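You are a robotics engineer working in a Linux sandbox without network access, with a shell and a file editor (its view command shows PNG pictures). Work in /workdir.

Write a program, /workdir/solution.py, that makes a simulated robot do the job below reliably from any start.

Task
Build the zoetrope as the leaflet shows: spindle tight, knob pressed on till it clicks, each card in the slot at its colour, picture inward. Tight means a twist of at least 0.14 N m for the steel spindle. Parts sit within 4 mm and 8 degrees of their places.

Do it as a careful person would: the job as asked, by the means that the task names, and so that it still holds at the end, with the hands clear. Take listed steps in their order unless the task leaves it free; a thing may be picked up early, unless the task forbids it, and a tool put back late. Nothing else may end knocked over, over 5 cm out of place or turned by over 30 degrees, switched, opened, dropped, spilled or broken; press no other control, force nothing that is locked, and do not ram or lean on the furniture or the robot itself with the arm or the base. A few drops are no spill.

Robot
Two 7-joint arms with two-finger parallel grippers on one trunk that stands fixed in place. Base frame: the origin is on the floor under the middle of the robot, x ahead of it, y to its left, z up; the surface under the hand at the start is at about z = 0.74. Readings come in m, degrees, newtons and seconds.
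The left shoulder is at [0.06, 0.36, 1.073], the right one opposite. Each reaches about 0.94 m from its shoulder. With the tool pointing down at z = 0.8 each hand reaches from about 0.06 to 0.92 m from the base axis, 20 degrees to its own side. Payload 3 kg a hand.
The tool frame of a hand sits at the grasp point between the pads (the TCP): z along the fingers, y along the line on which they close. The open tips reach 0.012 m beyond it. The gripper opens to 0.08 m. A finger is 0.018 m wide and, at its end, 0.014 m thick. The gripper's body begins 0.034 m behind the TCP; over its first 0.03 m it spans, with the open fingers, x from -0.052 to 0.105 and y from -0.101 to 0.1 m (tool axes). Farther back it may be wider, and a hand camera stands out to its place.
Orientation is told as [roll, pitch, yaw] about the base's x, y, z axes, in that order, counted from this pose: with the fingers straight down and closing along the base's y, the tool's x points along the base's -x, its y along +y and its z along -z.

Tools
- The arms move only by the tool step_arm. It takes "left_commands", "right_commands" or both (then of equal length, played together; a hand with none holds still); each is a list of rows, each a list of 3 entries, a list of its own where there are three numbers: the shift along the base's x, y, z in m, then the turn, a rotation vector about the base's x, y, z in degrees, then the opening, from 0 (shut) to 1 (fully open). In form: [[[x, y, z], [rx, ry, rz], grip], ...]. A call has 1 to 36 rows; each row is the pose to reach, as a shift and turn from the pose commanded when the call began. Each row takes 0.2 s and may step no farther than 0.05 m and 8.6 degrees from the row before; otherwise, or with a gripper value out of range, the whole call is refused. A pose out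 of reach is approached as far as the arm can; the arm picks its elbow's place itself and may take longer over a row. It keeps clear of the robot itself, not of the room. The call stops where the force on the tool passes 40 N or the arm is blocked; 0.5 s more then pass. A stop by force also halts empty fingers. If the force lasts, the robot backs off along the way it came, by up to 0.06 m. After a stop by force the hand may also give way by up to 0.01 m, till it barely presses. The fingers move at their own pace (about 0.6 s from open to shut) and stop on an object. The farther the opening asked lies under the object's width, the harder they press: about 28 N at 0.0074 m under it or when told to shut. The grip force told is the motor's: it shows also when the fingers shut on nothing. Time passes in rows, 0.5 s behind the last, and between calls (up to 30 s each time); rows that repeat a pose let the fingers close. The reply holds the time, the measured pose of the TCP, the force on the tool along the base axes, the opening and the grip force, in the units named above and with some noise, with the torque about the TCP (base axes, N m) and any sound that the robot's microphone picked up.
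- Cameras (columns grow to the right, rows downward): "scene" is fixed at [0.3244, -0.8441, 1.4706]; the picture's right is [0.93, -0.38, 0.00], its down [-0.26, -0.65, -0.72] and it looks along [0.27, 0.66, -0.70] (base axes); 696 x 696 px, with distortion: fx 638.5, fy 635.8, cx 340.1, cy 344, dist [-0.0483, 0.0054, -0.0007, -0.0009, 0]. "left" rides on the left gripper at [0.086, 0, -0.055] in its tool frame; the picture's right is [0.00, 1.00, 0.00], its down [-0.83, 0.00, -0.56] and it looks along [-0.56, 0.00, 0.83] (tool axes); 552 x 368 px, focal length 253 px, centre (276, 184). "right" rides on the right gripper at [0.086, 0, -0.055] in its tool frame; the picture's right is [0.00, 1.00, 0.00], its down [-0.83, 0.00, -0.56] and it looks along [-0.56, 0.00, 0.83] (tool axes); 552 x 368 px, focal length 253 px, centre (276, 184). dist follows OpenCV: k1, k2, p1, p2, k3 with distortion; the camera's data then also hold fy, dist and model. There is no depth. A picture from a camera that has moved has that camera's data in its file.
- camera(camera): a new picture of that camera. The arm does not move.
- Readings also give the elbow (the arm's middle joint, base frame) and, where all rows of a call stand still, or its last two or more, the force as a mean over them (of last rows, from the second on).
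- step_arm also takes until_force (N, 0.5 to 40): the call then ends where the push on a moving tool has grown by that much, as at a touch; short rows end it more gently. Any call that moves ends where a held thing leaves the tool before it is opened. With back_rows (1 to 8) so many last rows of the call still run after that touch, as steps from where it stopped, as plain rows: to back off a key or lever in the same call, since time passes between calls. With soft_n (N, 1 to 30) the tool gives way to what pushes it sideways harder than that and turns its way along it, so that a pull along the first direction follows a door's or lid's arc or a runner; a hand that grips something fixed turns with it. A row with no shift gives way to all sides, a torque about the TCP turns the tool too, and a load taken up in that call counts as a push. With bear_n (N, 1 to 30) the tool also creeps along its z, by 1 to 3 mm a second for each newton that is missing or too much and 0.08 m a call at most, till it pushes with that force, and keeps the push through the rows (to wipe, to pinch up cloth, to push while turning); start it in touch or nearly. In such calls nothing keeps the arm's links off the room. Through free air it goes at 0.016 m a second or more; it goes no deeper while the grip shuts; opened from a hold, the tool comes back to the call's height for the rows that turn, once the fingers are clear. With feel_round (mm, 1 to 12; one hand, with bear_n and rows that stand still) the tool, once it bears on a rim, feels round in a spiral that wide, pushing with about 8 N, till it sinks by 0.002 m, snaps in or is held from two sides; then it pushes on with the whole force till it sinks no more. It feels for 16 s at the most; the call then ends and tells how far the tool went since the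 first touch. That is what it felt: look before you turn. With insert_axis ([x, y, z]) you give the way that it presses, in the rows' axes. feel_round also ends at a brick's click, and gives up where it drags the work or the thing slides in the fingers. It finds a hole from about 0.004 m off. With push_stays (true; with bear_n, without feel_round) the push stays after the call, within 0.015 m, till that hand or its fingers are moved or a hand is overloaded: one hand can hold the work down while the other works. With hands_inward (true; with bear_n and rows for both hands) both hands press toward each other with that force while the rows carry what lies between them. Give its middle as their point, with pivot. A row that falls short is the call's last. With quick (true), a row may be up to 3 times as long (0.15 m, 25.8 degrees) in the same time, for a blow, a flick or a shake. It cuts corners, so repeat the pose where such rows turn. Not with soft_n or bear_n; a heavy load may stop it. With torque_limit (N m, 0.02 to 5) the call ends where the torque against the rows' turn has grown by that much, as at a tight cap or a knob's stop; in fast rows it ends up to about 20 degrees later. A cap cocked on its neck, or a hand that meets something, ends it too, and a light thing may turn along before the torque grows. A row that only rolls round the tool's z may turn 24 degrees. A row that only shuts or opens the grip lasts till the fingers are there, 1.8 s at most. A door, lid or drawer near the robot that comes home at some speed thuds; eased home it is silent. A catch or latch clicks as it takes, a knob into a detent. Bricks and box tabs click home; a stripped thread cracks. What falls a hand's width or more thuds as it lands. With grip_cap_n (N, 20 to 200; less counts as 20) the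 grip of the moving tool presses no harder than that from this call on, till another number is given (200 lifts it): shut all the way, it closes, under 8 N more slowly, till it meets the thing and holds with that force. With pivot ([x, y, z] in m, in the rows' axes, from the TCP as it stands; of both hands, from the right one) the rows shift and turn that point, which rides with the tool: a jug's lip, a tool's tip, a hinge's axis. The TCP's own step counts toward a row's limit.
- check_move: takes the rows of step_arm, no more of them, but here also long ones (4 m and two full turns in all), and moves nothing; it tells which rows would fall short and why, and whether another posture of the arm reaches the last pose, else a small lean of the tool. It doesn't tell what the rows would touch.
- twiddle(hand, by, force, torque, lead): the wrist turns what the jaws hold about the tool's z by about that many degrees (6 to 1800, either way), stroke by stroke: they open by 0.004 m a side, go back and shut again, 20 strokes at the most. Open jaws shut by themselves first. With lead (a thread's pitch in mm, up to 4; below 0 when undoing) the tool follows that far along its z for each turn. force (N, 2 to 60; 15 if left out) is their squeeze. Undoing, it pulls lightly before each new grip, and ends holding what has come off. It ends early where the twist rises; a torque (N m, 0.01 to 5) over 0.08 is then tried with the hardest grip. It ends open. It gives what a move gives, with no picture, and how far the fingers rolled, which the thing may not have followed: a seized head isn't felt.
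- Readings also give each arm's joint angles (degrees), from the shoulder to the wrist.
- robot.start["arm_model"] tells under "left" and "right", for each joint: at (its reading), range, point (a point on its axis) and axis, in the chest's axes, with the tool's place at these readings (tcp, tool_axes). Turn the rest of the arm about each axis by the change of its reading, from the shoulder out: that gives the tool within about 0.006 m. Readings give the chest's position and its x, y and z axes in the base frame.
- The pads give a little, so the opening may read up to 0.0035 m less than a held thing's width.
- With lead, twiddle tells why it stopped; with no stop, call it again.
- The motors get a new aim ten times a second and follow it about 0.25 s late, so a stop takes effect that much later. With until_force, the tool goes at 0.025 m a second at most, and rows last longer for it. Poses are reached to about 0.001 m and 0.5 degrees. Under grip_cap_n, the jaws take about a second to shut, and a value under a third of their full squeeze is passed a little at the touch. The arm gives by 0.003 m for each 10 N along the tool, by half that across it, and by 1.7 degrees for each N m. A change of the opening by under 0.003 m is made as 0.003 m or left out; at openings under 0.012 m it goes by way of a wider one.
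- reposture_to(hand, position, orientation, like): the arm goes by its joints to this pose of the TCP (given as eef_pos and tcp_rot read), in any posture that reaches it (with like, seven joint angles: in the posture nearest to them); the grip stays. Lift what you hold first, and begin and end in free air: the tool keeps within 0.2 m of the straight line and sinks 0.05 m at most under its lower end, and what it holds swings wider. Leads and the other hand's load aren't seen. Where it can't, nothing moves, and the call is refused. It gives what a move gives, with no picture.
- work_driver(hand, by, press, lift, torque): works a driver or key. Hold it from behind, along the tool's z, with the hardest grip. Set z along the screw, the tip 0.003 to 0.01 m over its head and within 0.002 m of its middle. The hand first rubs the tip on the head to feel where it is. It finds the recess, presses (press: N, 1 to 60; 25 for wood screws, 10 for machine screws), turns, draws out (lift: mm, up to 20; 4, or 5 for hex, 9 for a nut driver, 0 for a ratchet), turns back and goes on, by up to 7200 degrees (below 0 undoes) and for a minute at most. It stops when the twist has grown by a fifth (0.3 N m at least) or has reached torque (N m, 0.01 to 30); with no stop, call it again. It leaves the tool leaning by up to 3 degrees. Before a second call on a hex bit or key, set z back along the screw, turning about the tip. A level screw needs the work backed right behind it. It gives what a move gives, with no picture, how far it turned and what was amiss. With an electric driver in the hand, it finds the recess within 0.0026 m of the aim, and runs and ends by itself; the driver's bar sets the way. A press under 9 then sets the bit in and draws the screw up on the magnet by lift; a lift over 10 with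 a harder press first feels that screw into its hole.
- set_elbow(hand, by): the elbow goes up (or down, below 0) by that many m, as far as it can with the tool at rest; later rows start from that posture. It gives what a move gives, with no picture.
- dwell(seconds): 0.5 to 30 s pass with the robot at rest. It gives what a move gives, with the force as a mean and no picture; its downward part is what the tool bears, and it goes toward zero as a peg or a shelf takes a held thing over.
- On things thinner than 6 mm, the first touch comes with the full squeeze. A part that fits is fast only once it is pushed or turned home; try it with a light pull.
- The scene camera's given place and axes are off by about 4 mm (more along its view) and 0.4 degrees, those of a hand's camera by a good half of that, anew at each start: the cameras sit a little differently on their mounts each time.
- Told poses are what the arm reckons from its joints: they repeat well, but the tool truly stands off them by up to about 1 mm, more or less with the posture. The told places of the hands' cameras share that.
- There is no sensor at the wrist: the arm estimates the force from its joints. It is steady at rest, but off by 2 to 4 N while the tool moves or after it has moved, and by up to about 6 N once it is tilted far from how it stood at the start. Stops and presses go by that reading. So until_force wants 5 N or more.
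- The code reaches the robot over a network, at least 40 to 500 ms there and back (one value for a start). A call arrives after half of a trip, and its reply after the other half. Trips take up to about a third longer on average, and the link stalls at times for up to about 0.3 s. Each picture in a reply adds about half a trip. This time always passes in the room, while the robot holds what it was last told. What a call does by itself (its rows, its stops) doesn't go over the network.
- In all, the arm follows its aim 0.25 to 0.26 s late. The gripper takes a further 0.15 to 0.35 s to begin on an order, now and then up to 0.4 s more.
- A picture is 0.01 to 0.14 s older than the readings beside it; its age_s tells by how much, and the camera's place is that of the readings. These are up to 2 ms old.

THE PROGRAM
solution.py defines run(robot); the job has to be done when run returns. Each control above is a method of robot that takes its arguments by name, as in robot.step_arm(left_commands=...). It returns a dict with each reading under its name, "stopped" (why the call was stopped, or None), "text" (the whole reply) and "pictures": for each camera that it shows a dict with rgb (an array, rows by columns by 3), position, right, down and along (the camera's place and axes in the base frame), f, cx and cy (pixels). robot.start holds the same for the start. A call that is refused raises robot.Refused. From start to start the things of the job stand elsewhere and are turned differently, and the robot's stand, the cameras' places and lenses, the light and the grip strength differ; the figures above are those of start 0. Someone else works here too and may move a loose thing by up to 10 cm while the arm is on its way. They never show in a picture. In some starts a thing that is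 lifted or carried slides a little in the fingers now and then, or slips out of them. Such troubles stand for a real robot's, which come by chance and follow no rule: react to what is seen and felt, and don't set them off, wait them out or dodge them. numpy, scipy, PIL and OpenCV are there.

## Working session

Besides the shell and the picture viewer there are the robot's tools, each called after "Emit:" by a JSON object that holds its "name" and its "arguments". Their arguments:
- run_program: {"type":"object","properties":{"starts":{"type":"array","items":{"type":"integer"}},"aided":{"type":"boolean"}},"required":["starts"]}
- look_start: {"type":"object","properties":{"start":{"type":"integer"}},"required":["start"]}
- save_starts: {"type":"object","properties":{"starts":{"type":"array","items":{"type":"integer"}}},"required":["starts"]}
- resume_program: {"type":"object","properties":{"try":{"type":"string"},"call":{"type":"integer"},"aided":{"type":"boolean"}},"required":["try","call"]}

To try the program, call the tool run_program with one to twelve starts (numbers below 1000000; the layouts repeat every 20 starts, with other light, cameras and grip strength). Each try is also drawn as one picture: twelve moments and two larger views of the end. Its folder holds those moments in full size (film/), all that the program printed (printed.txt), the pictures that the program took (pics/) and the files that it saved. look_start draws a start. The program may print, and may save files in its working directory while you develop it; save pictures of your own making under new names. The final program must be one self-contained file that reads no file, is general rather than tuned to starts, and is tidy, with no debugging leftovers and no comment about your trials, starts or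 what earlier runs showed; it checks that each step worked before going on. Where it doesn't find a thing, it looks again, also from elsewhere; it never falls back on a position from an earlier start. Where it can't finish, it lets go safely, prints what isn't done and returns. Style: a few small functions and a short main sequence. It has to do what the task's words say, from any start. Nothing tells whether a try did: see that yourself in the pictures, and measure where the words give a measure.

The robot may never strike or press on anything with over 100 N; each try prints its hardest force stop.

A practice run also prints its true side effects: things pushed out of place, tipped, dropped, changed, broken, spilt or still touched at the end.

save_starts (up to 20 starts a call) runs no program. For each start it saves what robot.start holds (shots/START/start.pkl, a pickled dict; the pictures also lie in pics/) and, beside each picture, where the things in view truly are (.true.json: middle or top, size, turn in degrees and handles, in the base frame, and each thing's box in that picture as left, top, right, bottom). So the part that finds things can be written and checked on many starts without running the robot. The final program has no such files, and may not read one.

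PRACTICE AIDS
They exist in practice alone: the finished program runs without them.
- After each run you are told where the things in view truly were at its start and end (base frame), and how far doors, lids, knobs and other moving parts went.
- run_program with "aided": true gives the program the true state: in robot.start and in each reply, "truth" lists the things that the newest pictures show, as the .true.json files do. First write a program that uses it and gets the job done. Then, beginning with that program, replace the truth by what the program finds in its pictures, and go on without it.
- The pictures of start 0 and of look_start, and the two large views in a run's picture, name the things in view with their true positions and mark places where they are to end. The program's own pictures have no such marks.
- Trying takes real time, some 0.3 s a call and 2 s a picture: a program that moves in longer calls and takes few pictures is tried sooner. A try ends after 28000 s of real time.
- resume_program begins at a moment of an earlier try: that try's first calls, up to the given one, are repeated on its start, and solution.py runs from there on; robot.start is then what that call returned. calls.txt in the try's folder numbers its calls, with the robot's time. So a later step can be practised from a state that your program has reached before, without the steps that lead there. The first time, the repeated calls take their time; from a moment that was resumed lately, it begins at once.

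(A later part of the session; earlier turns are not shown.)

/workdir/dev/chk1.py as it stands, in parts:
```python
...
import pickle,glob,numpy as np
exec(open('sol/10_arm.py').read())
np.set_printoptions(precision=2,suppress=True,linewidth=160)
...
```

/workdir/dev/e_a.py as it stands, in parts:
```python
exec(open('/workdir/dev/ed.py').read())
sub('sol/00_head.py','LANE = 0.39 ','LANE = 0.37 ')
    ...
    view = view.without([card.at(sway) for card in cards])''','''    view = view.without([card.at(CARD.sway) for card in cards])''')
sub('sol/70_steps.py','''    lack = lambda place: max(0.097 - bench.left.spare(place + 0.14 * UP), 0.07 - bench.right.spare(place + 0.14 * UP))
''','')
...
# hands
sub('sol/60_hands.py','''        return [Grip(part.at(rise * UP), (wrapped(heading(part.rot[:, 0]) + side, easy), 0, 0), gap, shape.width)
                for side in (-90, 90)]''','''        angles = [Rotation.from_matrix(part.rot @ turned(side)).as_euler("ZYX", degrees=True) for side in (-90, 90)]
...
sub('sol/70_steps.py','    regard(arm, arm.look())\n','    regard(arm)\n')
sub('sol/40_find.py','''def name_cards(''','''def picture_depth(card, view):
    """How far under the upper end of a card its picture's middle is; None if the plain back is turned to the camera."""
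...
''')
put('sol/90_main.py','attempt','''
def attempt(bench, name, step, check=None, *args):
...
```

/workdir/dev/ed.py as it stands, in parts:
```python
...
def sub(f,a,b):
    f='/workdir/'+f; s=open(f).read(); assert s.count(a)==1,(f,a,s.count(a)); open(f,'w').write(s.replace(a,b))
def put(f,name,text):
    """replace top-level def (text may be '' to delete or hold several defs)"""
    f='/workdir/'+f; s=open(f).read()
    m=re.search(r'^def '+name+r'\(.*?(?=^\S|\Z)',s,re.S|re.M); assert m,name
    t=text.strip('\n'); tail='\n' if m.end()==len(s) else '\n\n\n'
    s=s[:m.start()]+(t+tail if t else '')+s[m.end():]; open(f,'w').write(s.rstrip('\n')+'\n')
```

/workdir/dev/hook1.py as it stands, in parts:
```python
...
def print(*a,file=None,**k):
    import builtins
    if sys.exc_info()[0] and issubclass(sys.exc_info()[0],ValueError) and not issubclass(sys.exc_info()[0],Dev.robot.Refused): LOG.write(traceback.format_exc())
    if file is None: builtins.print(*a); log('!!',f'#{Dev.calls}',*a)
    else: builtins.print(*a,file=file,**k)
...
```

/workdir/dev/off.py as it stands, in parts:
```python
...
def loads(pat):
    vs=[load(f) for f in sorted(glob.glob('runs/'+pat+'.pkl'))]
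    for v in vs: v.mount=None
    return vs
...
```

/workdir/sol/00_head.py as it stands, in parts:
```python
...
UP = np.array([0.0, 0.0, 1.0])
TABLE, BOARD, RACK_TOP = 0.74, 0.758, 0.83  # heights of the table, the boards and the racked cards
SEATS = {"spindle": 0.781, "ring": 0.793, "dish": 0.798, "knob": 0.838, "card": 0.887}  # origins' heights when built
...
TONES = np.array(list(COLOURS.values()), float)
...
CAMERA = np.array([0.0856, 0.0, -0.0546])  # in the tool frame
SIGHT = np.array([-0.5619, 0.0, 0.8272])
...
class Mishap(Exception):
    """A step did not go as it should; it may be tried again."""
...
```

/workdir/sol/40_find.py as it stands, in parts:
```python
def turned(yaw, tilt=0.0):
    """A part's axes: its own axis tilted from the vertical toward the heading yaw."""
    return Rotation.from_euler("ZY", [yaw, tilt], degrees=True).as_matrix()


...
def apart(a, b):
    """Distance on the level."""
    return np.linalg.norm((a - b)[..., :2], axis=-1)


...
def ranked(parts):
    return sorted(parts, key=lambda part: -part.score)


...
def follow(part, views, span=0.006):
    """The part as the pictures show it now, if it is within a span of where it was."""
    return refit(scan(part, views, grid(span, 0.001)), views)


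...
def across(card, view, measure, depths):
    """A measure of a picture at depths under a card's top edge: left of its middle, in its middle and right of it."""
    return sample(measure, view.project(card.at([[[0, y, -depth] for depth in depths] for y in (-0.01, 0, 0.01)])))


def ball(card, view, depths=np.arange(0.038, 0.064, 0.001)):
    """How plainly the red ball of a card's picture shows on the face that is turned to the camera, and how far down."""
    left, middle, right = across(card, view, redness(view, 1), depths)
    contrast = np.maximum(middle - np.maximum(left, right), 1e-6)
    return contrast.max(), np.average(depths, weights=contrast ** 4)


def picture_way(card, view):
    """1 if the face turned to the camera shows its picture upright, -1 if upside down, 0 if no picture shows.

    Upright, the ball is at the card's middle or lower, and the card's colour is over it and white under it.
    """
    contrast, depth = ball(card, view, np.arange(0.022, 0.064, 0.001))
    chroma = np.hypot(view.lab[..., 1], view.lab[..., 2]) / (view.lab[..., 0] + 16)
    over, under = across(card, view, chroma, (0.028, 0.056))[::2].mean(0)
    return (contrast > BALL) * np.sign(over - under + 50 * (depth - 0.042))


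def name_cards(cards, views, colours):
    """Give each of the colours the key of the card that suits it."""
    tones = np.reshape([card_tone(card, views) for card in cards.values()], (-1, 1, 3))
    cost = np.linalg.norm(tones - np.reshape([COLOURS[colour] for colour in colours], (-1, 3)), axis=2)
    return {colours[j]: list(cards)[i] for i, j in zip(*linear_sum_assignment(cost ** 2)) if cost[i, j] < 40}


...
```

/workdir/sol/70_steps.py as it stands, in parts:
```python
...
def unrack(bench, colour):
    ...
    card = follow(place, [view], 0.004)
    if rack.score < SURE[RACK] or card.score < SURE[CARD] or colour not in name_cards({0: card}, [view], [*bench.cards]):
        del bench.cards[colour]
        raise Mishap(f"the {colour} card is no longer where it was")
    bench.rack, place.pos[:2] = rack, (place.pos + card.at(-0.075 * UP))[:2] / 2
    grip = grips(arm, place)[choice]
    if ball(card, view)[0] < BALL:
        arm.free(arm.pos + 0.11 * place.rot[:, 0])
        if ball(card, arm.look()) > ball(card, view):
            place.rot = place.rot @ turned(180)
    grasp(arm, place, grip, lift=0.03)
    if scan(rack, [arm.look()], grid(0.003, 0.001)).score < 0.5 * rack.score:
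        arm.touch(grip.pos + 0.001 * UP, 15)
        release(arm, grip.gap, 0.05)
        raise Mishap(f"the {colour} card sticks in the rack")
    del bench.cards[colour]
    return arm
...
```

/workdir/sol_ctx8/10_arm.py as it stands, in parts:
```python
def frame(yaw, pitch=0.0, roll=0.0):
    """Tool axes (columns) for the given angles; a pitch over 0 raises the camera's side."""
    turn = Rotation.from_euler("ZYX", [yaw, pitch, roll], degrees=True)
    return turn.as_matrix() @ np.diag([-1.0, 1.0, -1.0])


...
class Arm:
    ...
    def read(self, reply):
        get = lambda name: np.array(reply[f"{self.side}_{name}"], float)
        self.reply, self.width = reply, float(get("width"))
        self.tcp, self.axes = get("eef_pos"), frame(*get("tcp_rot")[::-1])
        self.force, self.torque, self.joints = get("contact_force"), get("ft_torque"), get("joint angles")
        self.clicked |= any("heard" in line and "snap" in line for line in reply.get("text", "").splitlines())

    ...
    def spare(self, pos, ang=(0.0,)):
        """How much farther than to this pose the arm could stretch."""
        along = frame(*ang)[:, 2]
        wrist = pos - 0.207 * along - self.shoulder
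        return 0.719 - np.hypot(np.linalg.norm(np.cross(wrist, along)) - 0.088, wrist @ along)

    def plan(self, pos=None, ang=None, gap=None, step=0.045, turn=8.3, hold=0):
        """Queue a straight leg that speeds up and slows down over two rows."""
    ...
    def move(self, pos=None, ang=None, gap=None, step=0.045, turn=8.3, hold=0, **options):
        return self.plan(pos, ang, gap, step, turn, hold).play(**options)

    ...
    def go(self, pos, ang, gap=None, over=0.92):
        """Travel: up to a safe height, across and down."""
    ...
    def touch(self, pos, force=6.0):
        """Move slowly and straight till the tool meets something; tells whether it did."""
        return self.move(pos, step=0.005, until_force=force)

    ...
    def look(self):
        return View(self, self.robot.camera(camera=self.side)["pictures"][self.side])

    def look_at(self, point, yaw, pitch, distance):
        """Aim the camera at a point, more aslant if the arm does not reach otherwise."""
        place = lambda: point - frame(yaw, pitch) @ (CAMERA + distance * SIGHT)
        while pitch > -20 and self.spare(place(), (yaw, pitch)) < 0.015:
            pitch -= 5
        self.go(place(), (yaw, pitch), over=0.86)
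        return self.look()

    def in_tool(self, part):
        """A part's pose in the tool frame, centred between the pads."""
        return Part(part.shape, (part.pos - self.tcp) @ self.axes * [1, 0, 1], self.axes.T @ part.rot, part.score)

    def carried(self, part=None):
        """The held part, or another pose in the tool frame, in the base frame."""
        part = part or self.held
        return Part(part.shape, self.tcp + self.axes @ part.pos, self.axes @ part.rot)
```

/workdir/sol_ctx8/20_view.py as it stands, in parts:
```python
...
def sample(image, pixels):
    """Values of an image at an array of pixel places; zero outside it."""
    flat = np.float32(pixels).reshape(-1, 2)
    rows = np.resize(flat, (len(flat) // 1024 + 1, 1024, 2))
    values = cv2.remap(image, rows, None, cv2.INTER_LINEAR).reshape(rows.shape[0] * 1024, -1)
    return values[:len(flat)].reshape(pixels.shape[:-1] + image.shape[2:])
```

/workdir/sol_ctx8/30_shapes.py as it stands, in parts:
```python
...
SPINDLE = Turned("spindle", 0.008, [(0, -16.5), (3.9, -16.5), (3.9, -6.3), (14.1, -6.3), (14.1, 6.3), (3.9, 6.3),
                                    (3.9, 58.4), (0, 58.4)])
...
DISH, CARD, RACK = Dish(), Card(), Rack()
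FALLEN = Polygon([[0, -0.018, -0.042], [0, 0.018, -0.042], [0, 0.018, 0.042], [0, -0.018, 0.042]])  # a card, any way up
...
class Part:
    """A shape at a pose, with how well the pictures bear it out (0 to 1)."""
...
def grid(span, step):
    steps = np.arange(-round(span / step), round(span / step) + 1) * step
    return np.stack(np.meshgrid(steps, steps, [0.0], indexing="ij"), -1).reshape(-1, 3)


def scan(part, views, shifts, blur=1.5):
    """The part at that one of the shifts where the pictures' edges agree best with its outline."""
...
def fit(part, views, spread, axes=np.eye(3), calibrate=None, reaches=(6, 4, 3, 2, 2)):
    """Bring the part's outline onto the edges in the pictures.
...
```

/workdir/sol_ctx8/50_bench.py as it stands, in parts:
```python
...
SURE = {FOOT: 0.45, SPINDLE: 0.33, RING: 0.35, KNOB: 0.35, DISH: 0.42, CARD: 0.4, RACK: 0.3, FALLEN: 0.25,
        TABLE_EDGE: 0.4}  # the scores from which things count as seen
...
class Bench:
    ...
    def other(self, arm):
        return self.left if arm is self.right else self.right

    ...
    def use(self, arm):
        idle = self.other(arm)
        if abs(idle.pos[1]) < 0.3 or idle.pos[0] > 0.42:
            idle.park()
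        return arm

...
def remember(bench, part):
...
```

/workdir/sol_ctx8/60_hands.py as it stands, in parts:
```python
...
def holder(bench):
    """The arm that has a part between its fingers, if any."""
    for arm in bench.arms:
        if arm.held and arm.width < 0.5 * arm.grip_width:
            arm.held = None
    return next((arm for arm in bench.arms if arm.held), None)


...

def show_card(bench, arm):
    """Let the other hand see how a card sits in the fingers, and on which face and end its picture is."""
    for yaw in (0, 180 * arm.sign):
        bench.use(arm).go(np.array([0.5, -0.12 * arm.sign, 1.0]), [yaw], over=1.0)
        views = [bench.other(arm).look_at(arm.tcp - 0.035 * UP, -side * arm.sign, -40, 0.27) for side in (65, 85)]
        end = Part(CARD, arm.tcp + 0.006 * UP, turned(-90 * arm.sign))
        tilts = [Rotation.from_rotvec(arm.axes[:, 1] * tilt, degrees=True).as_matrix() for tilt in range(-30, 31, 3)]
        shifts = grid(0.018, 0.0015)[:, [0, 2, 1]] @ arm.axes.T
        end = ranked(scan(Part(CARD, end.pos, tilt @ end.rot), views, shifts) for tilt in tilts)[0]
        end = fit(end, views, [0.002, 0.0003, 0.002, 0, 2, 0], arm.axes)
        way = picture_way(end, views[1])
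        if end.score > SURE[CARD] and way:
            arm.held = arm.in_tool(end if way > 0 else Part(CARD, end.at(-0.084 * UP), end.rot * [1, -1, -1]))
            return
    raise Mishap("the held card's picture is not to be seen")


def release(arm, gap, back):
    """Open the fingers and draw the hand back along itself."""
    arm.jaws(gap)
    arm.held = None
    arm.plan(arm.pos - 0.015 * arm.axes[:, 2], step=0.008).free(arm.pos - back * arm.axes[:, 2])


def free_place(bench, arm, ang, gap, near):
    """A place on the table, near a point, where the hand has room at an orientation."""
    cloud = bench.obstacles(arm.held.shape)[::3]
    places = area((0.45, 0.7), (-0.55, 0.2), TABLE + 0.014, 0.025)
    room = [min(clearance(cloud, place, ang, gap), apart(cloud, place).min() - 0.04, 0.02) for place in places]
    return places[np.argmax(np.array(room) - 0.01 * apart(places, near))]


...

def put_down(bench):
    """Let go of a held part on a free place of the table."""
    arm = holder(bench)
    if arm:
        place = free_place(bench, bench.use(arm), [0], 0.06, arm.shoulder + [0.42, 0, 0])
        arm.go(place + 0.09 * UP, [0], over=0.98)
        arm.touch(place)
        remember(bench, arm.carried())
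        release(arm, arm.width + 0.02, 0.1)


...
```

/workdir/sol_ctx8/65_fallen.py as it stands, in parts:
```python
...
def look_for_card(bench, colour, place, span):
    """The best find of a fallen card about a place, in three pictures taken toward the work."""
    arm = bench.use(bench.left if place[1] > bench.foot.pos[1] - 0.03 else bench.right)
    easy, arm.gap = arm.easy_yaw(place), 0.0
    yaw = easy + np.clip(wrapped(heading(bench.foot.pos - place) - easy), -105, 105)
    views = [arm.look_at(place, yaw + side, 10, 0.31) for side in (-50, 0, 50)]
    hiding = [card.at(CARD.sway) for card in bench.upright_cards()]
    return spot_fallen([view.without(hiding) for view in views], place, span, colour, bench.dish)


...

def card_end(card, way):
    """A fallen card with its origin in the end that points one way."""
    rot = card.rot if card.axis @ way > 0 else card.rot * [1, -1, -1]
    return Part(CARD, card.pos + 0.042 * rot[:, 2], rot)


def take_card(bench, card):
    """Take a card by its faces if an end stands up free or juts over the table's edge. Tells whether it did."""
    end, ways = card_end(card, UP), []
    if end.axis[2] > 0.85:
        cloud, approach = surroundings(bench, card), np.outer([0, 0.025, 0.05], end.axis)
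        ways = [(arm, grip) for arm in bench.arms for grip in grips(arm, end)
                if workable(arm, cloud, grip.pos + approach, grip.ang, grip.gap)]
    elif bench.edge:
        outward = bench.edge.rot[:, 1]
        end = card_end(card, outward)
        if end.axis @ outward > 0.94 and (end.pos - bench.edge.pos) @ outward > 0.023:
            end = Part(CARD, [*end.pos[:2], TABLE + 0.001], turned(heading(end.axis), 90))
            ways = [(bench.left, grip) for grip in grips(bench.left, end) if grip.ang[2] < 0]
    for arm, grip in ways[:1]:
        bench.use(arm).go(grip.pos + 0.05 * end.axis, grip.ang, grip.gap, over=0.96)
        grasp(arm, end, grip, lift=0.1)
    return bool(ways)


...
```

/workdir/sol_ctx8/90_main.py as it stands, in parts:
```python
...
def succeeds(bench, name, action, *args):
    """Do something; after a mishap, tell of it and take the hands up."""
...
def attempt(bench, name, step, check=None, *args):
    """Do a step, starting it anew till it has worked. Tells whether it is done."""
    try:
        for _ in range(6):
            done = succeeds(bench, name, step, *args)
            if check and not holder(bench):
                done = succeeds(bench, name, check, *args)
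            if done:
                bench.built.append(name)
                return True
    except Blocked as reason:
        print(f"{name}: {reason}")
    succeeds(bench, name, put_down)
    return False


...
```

```bash
cd /workdir; cat > /tmp/e.py <<'EOF'
exec(open('/workdir/dev/ed.py').read())
put('sol/60_hands.py','show_card','''
def show_card(bench, arm):
    """Let the other hand see how a card sits in the fingers, and on which face and end its picture is."""
    for yaw in (0, 180 * arm.sign):
        bench.use(arm).go(np.array([0.5, -0.12 * arm.sign, 1.0]), [yaw], over=1.0)
        views = [bench.other(arm).look_at(arm.tcp - 0.035 * UP, -side * arm.sign, -40, 0.27) for side in (65, 85)]
        card = spot_held(arm, views)
        if card.score < SURE[CARD]:
            raise Mishap("the held card is not to be seen")
        end = card_end(card, UP)
        way = picture_way(end, views[1])
        arm.held = arm.in_tool(end if way > 0 else card_end(card, -UP))  # upside down, a finger may hide the ball
        if way:
            return
''')
put('sol/65_fallen.py','card_end','')
put('sol/40_find.py','falls','''
def card_end(card, way):
    """A loose card with its origin in the end that points one way."""
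    rot = card.rot if card.axis @ way > 0 else card.rot * [1, -1, -1]
    return Part(CARD, card.pos + 0.042 * rot[:, 2], rot)


def spot_held(arm, views):
    """The card that hangs from an arm's fingers, its x away from the cameras."""
    rot, shifts = turned(-90 * arm.sign), grid(0.018, 0.0015)[:, [0, 2, 1]] @ arm.axes.T
    tilts = [Rotation.from_rotvec(arm.axes[:, 1] * tilt, degrees=True).as_matrix() for tilt in range(-30, 31, 3)]
    trials = [scan(Part(FALLEN, arm.tcp - 0.036 * tilt @ UP, tilt @ rot), views, shifts) for tilt in tilts]
    return fit(ranked(trials)[0], views, [0.002, 0.0003, 0.002, 0, 2, 0], arm.axes)


def falls():
    """The ways a fallen card can rest: the level under it, the height of its middle and its axes."""
    tilts = [(lean, 0) for lean in (35, 55, 72, 90)] + [(lean, side) for lean in (0, 17) for side in (-18, 0, 18)]
    tilts = [(level, *tilt) for level in (TABLE, BOARD, 0.804) for tilt in tilts] + [(TABLE, 30, 90), (TABLE, 60, 90)]
    for level, *tilt in tilts:
        for yaw in range(0, 360, 15):
            rot = Rotation.from_euler("ZYX", [yaw, *tilt], degrees=True).as_matrix()
            yield level, level + abs(rot[2]) @ [0.001, 0.018, 0.042], rot
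''')
sub('sol/10_arm.py','''        """Aim the camera at a point, more aslant if the arm does not reach otherwise."""
        place = lambda: point - frame(yaw, pitch) @ (CAMERA + distance * SIGHT)
        while pitch > -20 and self.spare(place(), (yaw, pitch)) < 0.015:
            pitch -= 5
        self.go(place(), (yaw, pitch), over=0.86)
''','''        """Aim the camera at a point, at another pitch if the arm does not reach otherwise."""
        place = lambda tilt: point - frame(yaw, tilt) @ (CAMERA + distance * SIGHT)
        tilts = sorted([pitch, *range(-20, 41, 5)], key=lambda tilt: abs(tilt - pitch))
        tilt = max(tilts, key=lambda tilt: min(self.spare(place(tilt), (yaw, tilt)), 0.015))
        self.go(place(tilt), (yaw, tilt), over=0.86)
''')
sub('sol/65_fallen.py','''    arm = bench.use(bench.left if place[1] > bench.foot.pos[1] - 0.03 else bench.right)
''','''    arms = bench.arms[::1 if place[1] > bench.foot.pos[1] - 0.03 else -1]
    arm = bench.use(max(arms, key=lambda arm: min(arm.spare(place + 0.2 * UP), 0.0)))
''')
put('sol/60_hands.py','put_down','''
def put_down(bench, name):
    """Let go of a held part on a free place of the table."""
    arm = holder(bench)
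    if arm:
        place = free_place(bench, bench.use(arm), [0], 0.06, arm.shoulder + [0.42, 0, 0])
        arm.go(place + 0.09 * UP, [0], over=0.98)
        arm.touch(place)
        remember(bench, arm.carried())
        bench.fallen[name] = place
        release(arm, arm.width + 0.02, 0.1)
''')
sub('sol/90_main.py',"succeeds(bench, name, put_down)","succeeds(bench, name, put_down, name)")
EOF
python /tmp/e.py
cat > dev/t26.py <<'EOF'
exec(open('/workdir/dev/off.py').read())
class A: pass
n=0
for run in sorted(glob.glob('runs/04[0-3]_*'))+sorted(glob.glob('runs/03[01]_*')):
    vs=loads(run[5:]+'/p*_show_card')
    for k in range(0,len(vs)-1,2):
        v=vs[k+1]; side='left' if v.d['cam']=='right' else 'right'; r=v.d['read']; a=A(); a.sign=1 if side=='right' else -1
        a.tcp=np.array(r[side+'_eef_pos']); a.axes=frame(*r[side+'_tcp_rot'][::-1])
        if abs(a.tcp[2]-1)>.01: continue
        c=spot_held(a,vs[k:k+2]); e=card_end(c,UP)
        t=min([t for t in v.d['truth'] if t['name'].endswith('zoetrope card')],key=lambda t:np.linalg.norm(t['centre']-c.pos))
        ch=np.hypot(v.lab[...,1],v.lab[...,2])/(v.lab[...,0]+16); o,u=across(e,v,ch,(.028,.056))[::2].mean(0); b=ball(e,v,np.arange(.022,.064,.001))
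        if run.endswith('043_start5') and 24<k<46: continue
        print(run[5:],v.name[:4],t['name'][:5],'tilt',t['tilt'],f's{c.score:.2f}',((c.pos-t['centre'])*1000).round(0),f'ball {b[0]:.2f} {b[1]:.3f} ch {o-u:.2f}',picture_way(e,v))
# rack fronts
out=[]
for run in sorted(glob.glob('runs/04[13]_*'))+sorted(glob.glob('runs/031_*')):
    for v in loads(run[5:]+'/p*_unrack'):
        ts=[t for t in v.d['truth'] if t['name'].endswith('zoetrope card') and t['centre'][2]<.8 and t['tilt']<10]
        if not ts or v.d['held']: continue
        tc=lambda t:Part(CARD,np.array(t['centre'])+.042*UP,turned(t['yaw']+90))
        t=min(ts,key=lambda t:apart(np.array(t['centre'])-.055*tc(t).rot[:,0],v.tcp))
        out.append((round(float(ball(follow(tc(t),[v],.004),v)[0]),2),run[5:],v.name[:4],t['name'][:5]))
print(len(out),sorted(out)[:12])
EOF
time python dev/t26.py
```

```text
040_start9 p074 teal  tilt 180 s0.67 [-0. -1.  1.] ball 0.12 0.022 ch -0.02 -0.0
040_start9 p151 teal  tilt 180 s0.68 [-0. -0.  0.] ball 0.11 0.022 ch -0.02 -0.0
040_start9 p153 teal  tilt 0 s0.71 [ 0. -0.  0.] ball 0.19 0.022 ch -0.00 -0.0
040_start9 p155 teal  tilt 1 s0.71 [-0. -0.  1.] ball 0.19 0.022 ch -0.02 -0.0
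040_start9 p157 teal  tilt 0 s0.69 [-0.  0.  1.] ball 0.85 0.042 ch 0.26 1.0
040_start9 p214 grey  tilt 180 s0.58 [ 0. -1.  1.] ball 0.01 0.025 ch -0.03 -0.0
040_start9 p216 grey  tilt 180 s0.60 [-0. -1.  1.] ball 0.84 0.039 ch -0.01 -1.0
040_start9 p218 grey  tilt 0 s0.66 [-0. -0.  1.] ball 0.01 0.044 ch 0.01 0.0
040_start9 p220 grey  tilt 0 s0.65 [ 0. -1. -0.] ball 0.86 0.045 ch -0.06 1.0
041_start0 p071 green tilt 0 s0.71 [ 1. -0.  1.] ball 0.81 0.045 ch 0.63 1.0
041_start0 p144 purpl tilt 180 s0.73 [ 1. -0. -0.] ball 0.00 0.043 ch 0.00 0.0
041_start0 p146 purpl tilt 180 s0.72 [ 1. -0.  1.] ball 0.81 0.045 ch -0.97 -1.0
041_start0 p148 purpl tilt 1 s0.75 [1. 0. 1.] ball 0.02 0.050 ch 0.01 0.0
041_start0 p150 purpl tilt 0 s0.74 [ 0. -0.  1.] ball 0.89 0.039 ch 0.79 1.0
041_start11 p137 pink  tilt 180 s0.71 [-1. -1. -0.] ball 0.84 0.044 ch -0.34 -1.0
041_start11 p139 pink  tilt 0 s0.73 [-1.  1.  1.] ball 0.86 0.040 ch 0.43 1.0
041_start11 p200 brown tilt 180 s0.70 [-1.  0.  0.] ball 0.02 0.049 ch -0.01 0.0
041_start11 p202 brown tilt 180 s0.70 [-1.  0.  1.] ball 0.84 0.043 ch -0.41 -1.0
041_start11 p204 brown tilt 0 s0.66 [-0. -0.  1.] ball 0.02 0.051 ch 0.00 0.0
041_start11 p206 brown tilt 0 s0.66 [-1. -0.  1.] ball 0.84 0.042 ch 0.35 1.0
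041_start13 p112 teal  tilt 180 s0.70 [-0.  0.  0.] ball 0.06 0.022 ch -0.01 -0.0
041_start13 p114 teal  tilt 180 s0.67 [ 0. -0.  1.] ball 0.87 0.042 ch -0.28 -1.0
041_start13 p116 teal  tilt 0 s0.71 [ 0. -0.  0.] ball 0.04 0.022 ch -0.00 -0.0
041_start13 p118 teal  tilt 0 s0.71 [ 0. -0.  1.] ball 0.87 0.042 ch 0.29 1.0
041_start13 p177 black tilt 180 s0.72 [0. 0. 1.] ball 0.01 0.056 ch 0.01 0.0
041_start13 p179 black tilt 180 s0.70 [ 0. -0.  1.] ball 0.82 0.031 ch 0.04 -1.0
041_start13 p181 black tilt 1 s0.74 [ 0. -0.  1.] ball 0.01 0.040 ch 0.01 -0.0
041_start13 p183 black tilt 0 s0.71 [ 1. -0.  1.] ball 0.86 0.054 ch -0.06 1.0
041_start14 p113 brown tilt 1 s0.69 [ 0. -0.  1.] ball 0.83 0.042 ch 0.38 1.0
041_start14 p194 grey  tilt 180 s0.53 [0. 0. 1.] ball 0.01 0.053 ch -0.00 0.0
041_start14 p196 grey  tilt 180 s0.52 [-0.  0.  0.] ball 0.85 0.040 ch 0.03 -1.0
041_start14 p198 grey  tilt 0 s0.66 [1. 0. 1.] ball 0.01 0.048 ch 0.01 0.0
041_start14 p200 grey  tilt 0 s0.62 [ 0. -0.  1.] ball 0.85 0.045 ch -0.07 1.0
041_start14 p255 orang tilt 0 s0.71 [1. 0. 1.] ball 0.82 0.054 ch 0.82 1.0
041_start6 p177 orang tilt 179 s0.75 [-0. -1.  1.] ball 0.01 0.046 ch 0.01 0.0
041_start6 p179 orang tilt 179 s0.73 [-0. -1.  0.] ball 0.83 0.030 ch -0.82 -1.0
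041_start6 p181 orang tilt 1 s0.74 [ 0. -1.  1.] ball 0.01 0.057 ch 0.00 0.0
041_start6 p183 orang tilt 1 s0.71 [0. 0. 0.] ball 0.85 0.054 ch 0.76 1.0
041_start6 p270 grey  tilt 180 s0.69 [ 0. -1.  1.] ball 0.01 0.030 ch -0.01 -0.0
041_start6 p272 grey  tilt 180 s0.71 [0. 0. 1.] ball 0.85 0.039 ch 0.03 -1.0
041_start6 p274 grey  tilt 0 s0.71 [-0. -0.  1.] ball 0.01 0.044 ch 0.01 0.0
041_start6 p276 grey  tilt 0 s0.70 [-0. -0.  1.] ball 0.84 0.045 ch -0.06 1.0
041_start8 p154 blue  tilt 0 s0.74 [ 0. -0.  0.] ball 0.01 0.053 ch 0.00 0.0
041_start8 p156 blue  tilt 0 s0.73 [ 0. -0.  0.] ball 0.84 0.040 ch 0.77 1.0
043_start24 p137 brown tilt 0 s0.69 [-0.  0.  1.] ball 0.86 0.042 ch 0.37 1.0
043_start5 p149 grey  tilt 179 s0.67 [-0.  0.  0.] ball 0.00 0.026 ch -0.02 -0.0
043_start5 p187 grey  tilt 1 s0.68 [ 0. -0.  1.] ball 0.00 0.032 ch -0.03 -0.0
043_start5 p189 grey  tilt 179 s0.63 [-0.  1. -1.] ball 0.01 0.037 ch 0.01 -0.0
043_start5 p191 grey  tilt 180 s0.64 [ 0.  1. -0.] ball 0.87 0.039 ch 0.06 -1.0
043_start5 p193 grey  tilt 1 s0.66 [-0. -0.  1.] ball 0.00 0.058 ch -0.02 0.0
043_start5 p195 grey  tilt 179 s0.63 [-0. -0.  0.] ball 0.00 0.030 ch 0.01 -0.0
043_start5 p197 grey  tilt 179 s0.64 [ 0. -0.  0.] ball 0.86 0.039 ch 0.07 -1.0
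043_start5 p199 grey  tilt 1 s0.66 [-0. -0.  1.] ball 0.00 0.059 ch -0.02 0.0
043_start5 p201 grey  tilt 179 s0.64 [-0.  0.  0.] ball 0.01 0.032 ch 0.01 -0.0
043_start5 p203 grey  tilt 179 s0.64 [ 0.  0. -1.] ball 0.87 0.039 ch 0.07 -1.0
043_start5 p205 grey  tilt 1 s0.65 [ 0. -0.  1.] ball 0.00 0.033 ch -0.02 -0.0
043_start5 p207 grey  tilt 179 s0.63 [ 1. -0. -0.] ball 0.00 0.033 ch 0.00 -0.0
043_start5 p209 grey  tilt 180 s0.63 [-0.  0. -0.] ball 0.87 0.039 ch 0.06 -1.0
280 [(0.0, '041_start8', 'p159', 'grey '), (0.11, '031_start19', 'p057', 'red z'), (0.14, '043_start2', 'p057', 'red z'), (0.26, '043_start37', 'p069', 'red z'), (0.27, '041_start14', 'p067', 'red z'), (0.28, '041_start6', 'p065', 'red z'), (0.3, '041_start8', 'p055', 'red z'), (0.31, '041_start14', 'p203', 'white'), (0.33, '043_start21', 'p064', 'red z'), (0.34, '041_start6', 'p279', 'white'), (0.34, '043_start28', 'p079', 'red z'), (0.35, '031_start17', 'p103', 'red z')]
real	0m36.408s
user	0m35.026s
sys	0m0.941s
```

```bash
cd /workdir; cat > /tmp/e.py <<'EOF'
exec(open('/workdir/dev/ed.py').read())
sub('sol/40_find.py',"contrast = np.maximum(middle - np.maximum(left, right), 1e-6)","contrast = np.maximum(middle - np.maximum(left, right).clip(0), 1e-6)")
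sub('sol/40_find.py',"50 * (depth - 0.042)","70 * (depth - 0.042)")
sub('sol/70_steps.py',"if ball(card, arm.look()) > ball(card, view):","if ball(card, arm.look())[0] > ball(card, view)[0]:")
EOF
python /tmp/e.py; python dev/t26.py | awk '{print $3,$5,$NF, $(NF-4)}' | sort | uniq -c | awk '{printf "%s | ", $0}' | tr -s ' '; python dev/t25.py | cut -c1-330; grep -h "SLIDE\|!!\|STOP\|REACH" runs/043_start{2,23,37,21,24,32,28}/log.txt | cut -c1-150
```

```text
 1 '041_start8', 'grey z')] (0.35, | 1 black 0 1.0 0.86 | 1 black 1 -0.0 0.01 | 1 black 180 -1.0 0.82 | 1 black 180 0.0 0.01 | 1 blue 0 0.0 0.01 | 1 blue 0 1.0 0.84 | 1 brown 0 0.0 0.02 | 1 brown 0 1.0 0.84 | 1 brown 0 1.0 0.86 | 1 brown 1 1.0 0.81 | 1 brown 180 -1.0 0.84 | 1 brown 180 0.0 0.02 | 1 green 0 1.0 0.81 | 2 grey 0 0.0 0.00 | 1 grey 0 0.0 0.01 | 1 grey 0 1.0 0.83 | 1 grey 0 1.0 0.84 | 1 grey 0 1.0 0.86 | 3 grey 1 -0.0 0.00 | 1 grey 1 0.0 0.00 | 3 grey 179 -0.0 0.00 | 2 grey 179 -0.0 0.01 | 1 grey 179 -1.0 0.86 | 1 grey 179 -1.0 0.87 | 2 grey 180 -0.0 0.01 | 2 grey 180 -1.0 0.84 | 1 grey 180 -1.0 0.85 | 2 grey 180 -1.0 0.87 | 1 grey 180 0.0 0.00 | 1 orang 0 1.0 0.82 | 1 orang 1 0.0 0.01 | 1 orang 1 1.0 0.84 | 1 orang 179 -1.0 0.83 | 1 orang 179 0.0 0.01 | 1 pink 0 1.0 0.86 | 1 pink 180 -1.0 0.84 | 1 purpl 0 1.0 0.87 | 1 purpl 1 0.0 0.02 | 1 purpl 180 -1.0 0.81 | 1 purpl 180 0.0 0.00 | 2 teal 0 0.0 0.00 | 1 teal 0 1.0 0.85 | 1 teal 0 1.0 0.87 | 1 teal 1 0.0 0.00 | 1 teal 180 -1.0 0.87 | 3 teal 180 0.0 0.00 | 270 [(0.35, 0.64, '041_start6', 'p068', 'red'), (0.37, 0.67, '043_start23', 'p064', 'red'), (0.39, 0.67, '031_start17', 'p106', 'red'), (0.42, 0.58, '041_start8', 'p069', 'green'), (0.44, 0.66, '041_start8', 'p058', 'red'), (0.44, 0.66, '043_start37', 'p072', 'red'), (0.46, 0.6, '043_start23', 'p108', 'black'),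 (0.46, 0.7, '031_
720 [(0.27, 0.02, '041_start11', 'p089', 'brown'), (0.27, 0.0, '041_start14', 'p073', 'orange'), (0.25, -0.08, '031_start1', 'p147', 'purple'), (0.24, -0.08, '031_start1', 'p126', 'purple'), (0.2, 0.04, '031_start1', 'p169', 'purple'), (0.16, 0.31, '043_start5', 'p121', 'grey'), (0.16, 0.04, '031_start1', 'p213', 'purple'), (0.1
      STOP 258 stopped in row 3 (right hand): it sank and bears again, or is held from two sides; the commanded pose is now the measured one
!! #481 The zoetrope is built.
      STOP 253 stopped in row 3 (right hand): it sank and bears again, or is held from two sides; the commanded pose is now the measured one
!! #477 The zoetrope is built.
!! #219 dish: the dish is no longer where it was
!! #226 dish: the dish is not in its place
!! #488 The zoetrope is built.
      STOP 191 stopped in row 6 (right hand): the held thing left the tool; the commanded pose is now the measured one
!! #191 ring: the right arm stopped in row 6 (right hand): the held thing left the tool; the commanded pose is now the measured one
!! #199 ring: the ring is not in its place
!! #479 The zoetrope is built.
      SLIDE 230 slotted  [ 1.5  1.8 -0.1] tilt 0 z 0.8818 free go
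      STOP 256 stopped in row 3 (right hand): it sank and bears again, or is held from two sides; the commanded pose is now the measured one
      STOP 416 stopped in row 7 (left hand): the held thing left the tool; the commanded pose is now the measured one
!! #416 brown: the left arm stopped in row 7 (left hand): the held thing left the tool; the commanded pose is now the measured one
!! #422 brown: the brown card is not in its slot
!! #604 The zoetrope is built.
!! #217 knob: test drop
!! #225 knob: the knob is not in its place
      STOP 264 stopped in row 3 (right hand): it sank and bears again, or is held from two sides; the commanded pose is now the measured one
!! #486 The zoetrope is built.
      SLIDE 192 slotted  [ -5.3 -19.5 139.5] tilt 0 z 0.9195 free go
      STOP 192 stopped in row 4 (right hand): the held thing left the tool; the commanded pose is now the measured one
!! #192 dish: the right arm stopped in row 4 (right hand): the held thing left the tool; the commanded pose is now the measured one
!! #200 dish: the dish is not in its place
!! #236 knob: test drop
!! #244 knob: the knob is not in its place
      STOP 283 stopped in row 3 (right hand): it sank and bears again, or is held from two sides; the commanded pose is now the measured one
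!! #506 The zoetrope is built.
```

```bash
cd /workdir; awk 'length>120{print FILENAME":"FNR": "$0}' sol/*.py; grep -h "tighten_spindle" runs/043_*/log.txt | cut -c1-160
```

```text
sol/50_bench.py:193:     misfit = lambda turn: np.median(np.linalg.norm((sample(view.lab, pixels) - np.roll(TONES, turn, 0))[seen, 1:], axis=1))
sol/65_fallen.py:97:         return (abs(x * np.sign(card.rot[2, 0]) - 0.015) < 0.012) & (abs(y) < 0.018 + margin) & (abs(z) < 0.042 + margin)
sol/65_fallen.py:120:     arm.plan(arm.pos - 0.003 * UP, step=0.001).move(arm.pos - 0.003 * UP + shift, ang + [turn, 0, 0], step=0.007, turn=4)
sol/70_steps.py:55:         spindle = scan(Part(SPINDLE, axis + SEATS["spindle"] * UP), [view], np.arange(-0.001, 0.01, 0.0003)[:, None] * UP)
sol/70_steps.py:153:     if rack.score < SURE[RACK] or card.score < SURE[CARD] or colour not in name_cards({0: card}, [view], [*bench.cards]):
sol/70_steps.py:210:         bench.use(arm).go(bench.foot.pos * [1, 1, 0] + height * UP, [yaw], over=max(height - 0.025, min(arm.pos[2], 0.92)))
   #195 p37 tighten_spindle [([0.578, 0.03, 0.802], 68.0, 0), ([0.578, 0.03, 0.757], 91.0, 0)]
   #177 p37 tighten_spindle [([0.659, -0.01, 0.802], 86.0, 0), ([0.659, -0.01, 0.757], -43.0, 0)]
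   #192 p41 tighten_spindle [([0.623, -0.02, 0.802], 83.0, 0), ([0.623, -0.02, 0.757], -115.0, 0)]
   #175 p37 tighten_spindle [([0.652, -0.027, 0.802], 35.0, 0), ([0.652, -0.027, 0.757], -177.0, 0)]
   #159 p35 tighten_spindle [([0.637, 0.064, 0.802], 136.0, 0), ([0.637, 0.064, 0.757], -49.0, 0)]
   #159 p35 tighten_spindle [([0.567, 0.015, 0.802], 129.0, 0), ([0.567, 0.015, 0.757], 154.0, 0)]
   #190 p41 tighten_spindle [([0.642, 0.039, 0.802], 25.0, 0), ([0.642, 0.039, 0.757], -2.0, 0)]
   #174 p39 tighten_spindle [([0.634, -0.009, 0.802], 112.0, 0), ([0.634, -0.009, 0.757], -170.0, 0)]
```

```bash
cd /workdir; cat > /tmp/e.py <<'EOF'
exec(open('/workdir/dev/ed.py').read())
sub('sol/50_bench.py',"""    misfit = lambda turn: np.median(np.linalg.norm((sample(view.lab, pixels) - np.roll(TONES, turn, 0))[seen, 1:], axis=1))
""","""    tones = sample(view.lab, pixels)
    misfit = lambda turn: np.median(np.linalg.norm((tones - np.roll(TONES, turn, 0))[seen, 1:], axis=1))
""")
sub('sol/65_fallen.py',"""        return (abs(x * np.sign(card.rot[2, 0]) - 0.015) < 0.012) & (abs(y) < 0.018 + margin) & (abs(z) < 0.042 + margin)
""","""        height = x * np.sign(card.rot[2, 0])
        return (0.003 < height) & (height < 0.027) & (abs(y) < 0.018 + margin) & (abs(z) < 0.042 + margin)
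""")
sub('sol/65_fallen.py',"""    arm.plan(arm.pos - 0.003 * UP, step=0.001).move(arm.pos - 0.003 * UP + shift, ang + [turn, 0, 0], step=0.007, turn=4)
""","""    pressed = arm.pos - 0.003 * UP
    arm.plan(pressed, step=0.001).move(pressed + shift, ang + [turn, 0, 0], step=0.007, turn=4)
""")
sub('sol/70_steps.py',"""        spindle = scan(Part(SPINDLE, axis + SEATS["spindle"] * UP), [view], np.arange(-0.001, 0.01, 0.0003)[:, None] * UP)
""","""        spindle = scan(Part(SPINDLE, axis), [view], np.outer(SEATS["spindle"] + np.arange(-0.001, 0.01, 0.0003), UP))
""")
sub('sol/70_steps.py',"""    if rack.score < SURE[RACK] or card.score < SURE[CARD] or colour not in name_cards({0: card}, [view], [*bench.cards]):
""","""    seen = rack.score > SURE[RACK] and card.score > SURE[CARD]
    if not seen or colour not in name_cards({index: card}, [view], list(bench.cards)):
""")
sub('sol/70_steps.py',"""        bench.use(arm).go(bench.foot.pos * [1, 1, 0] + height * UP, [yaw], over=max(height - 0.025, min(arm.pos[2], 0.92)))
""","""        over = max(height - 0.025, min(arm.pos[2], 0.92))
        bench.use(arm).go(bench.foot.pos * [1, 1, 0] + height * UP, [yaw], over=over)
""")
EOF
python /tmp/e.py; awk 'length>120{print FILENAME":"FNR": "$0}' sol/*.py; dev/mk3.sh
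```

```text
(no output)
```

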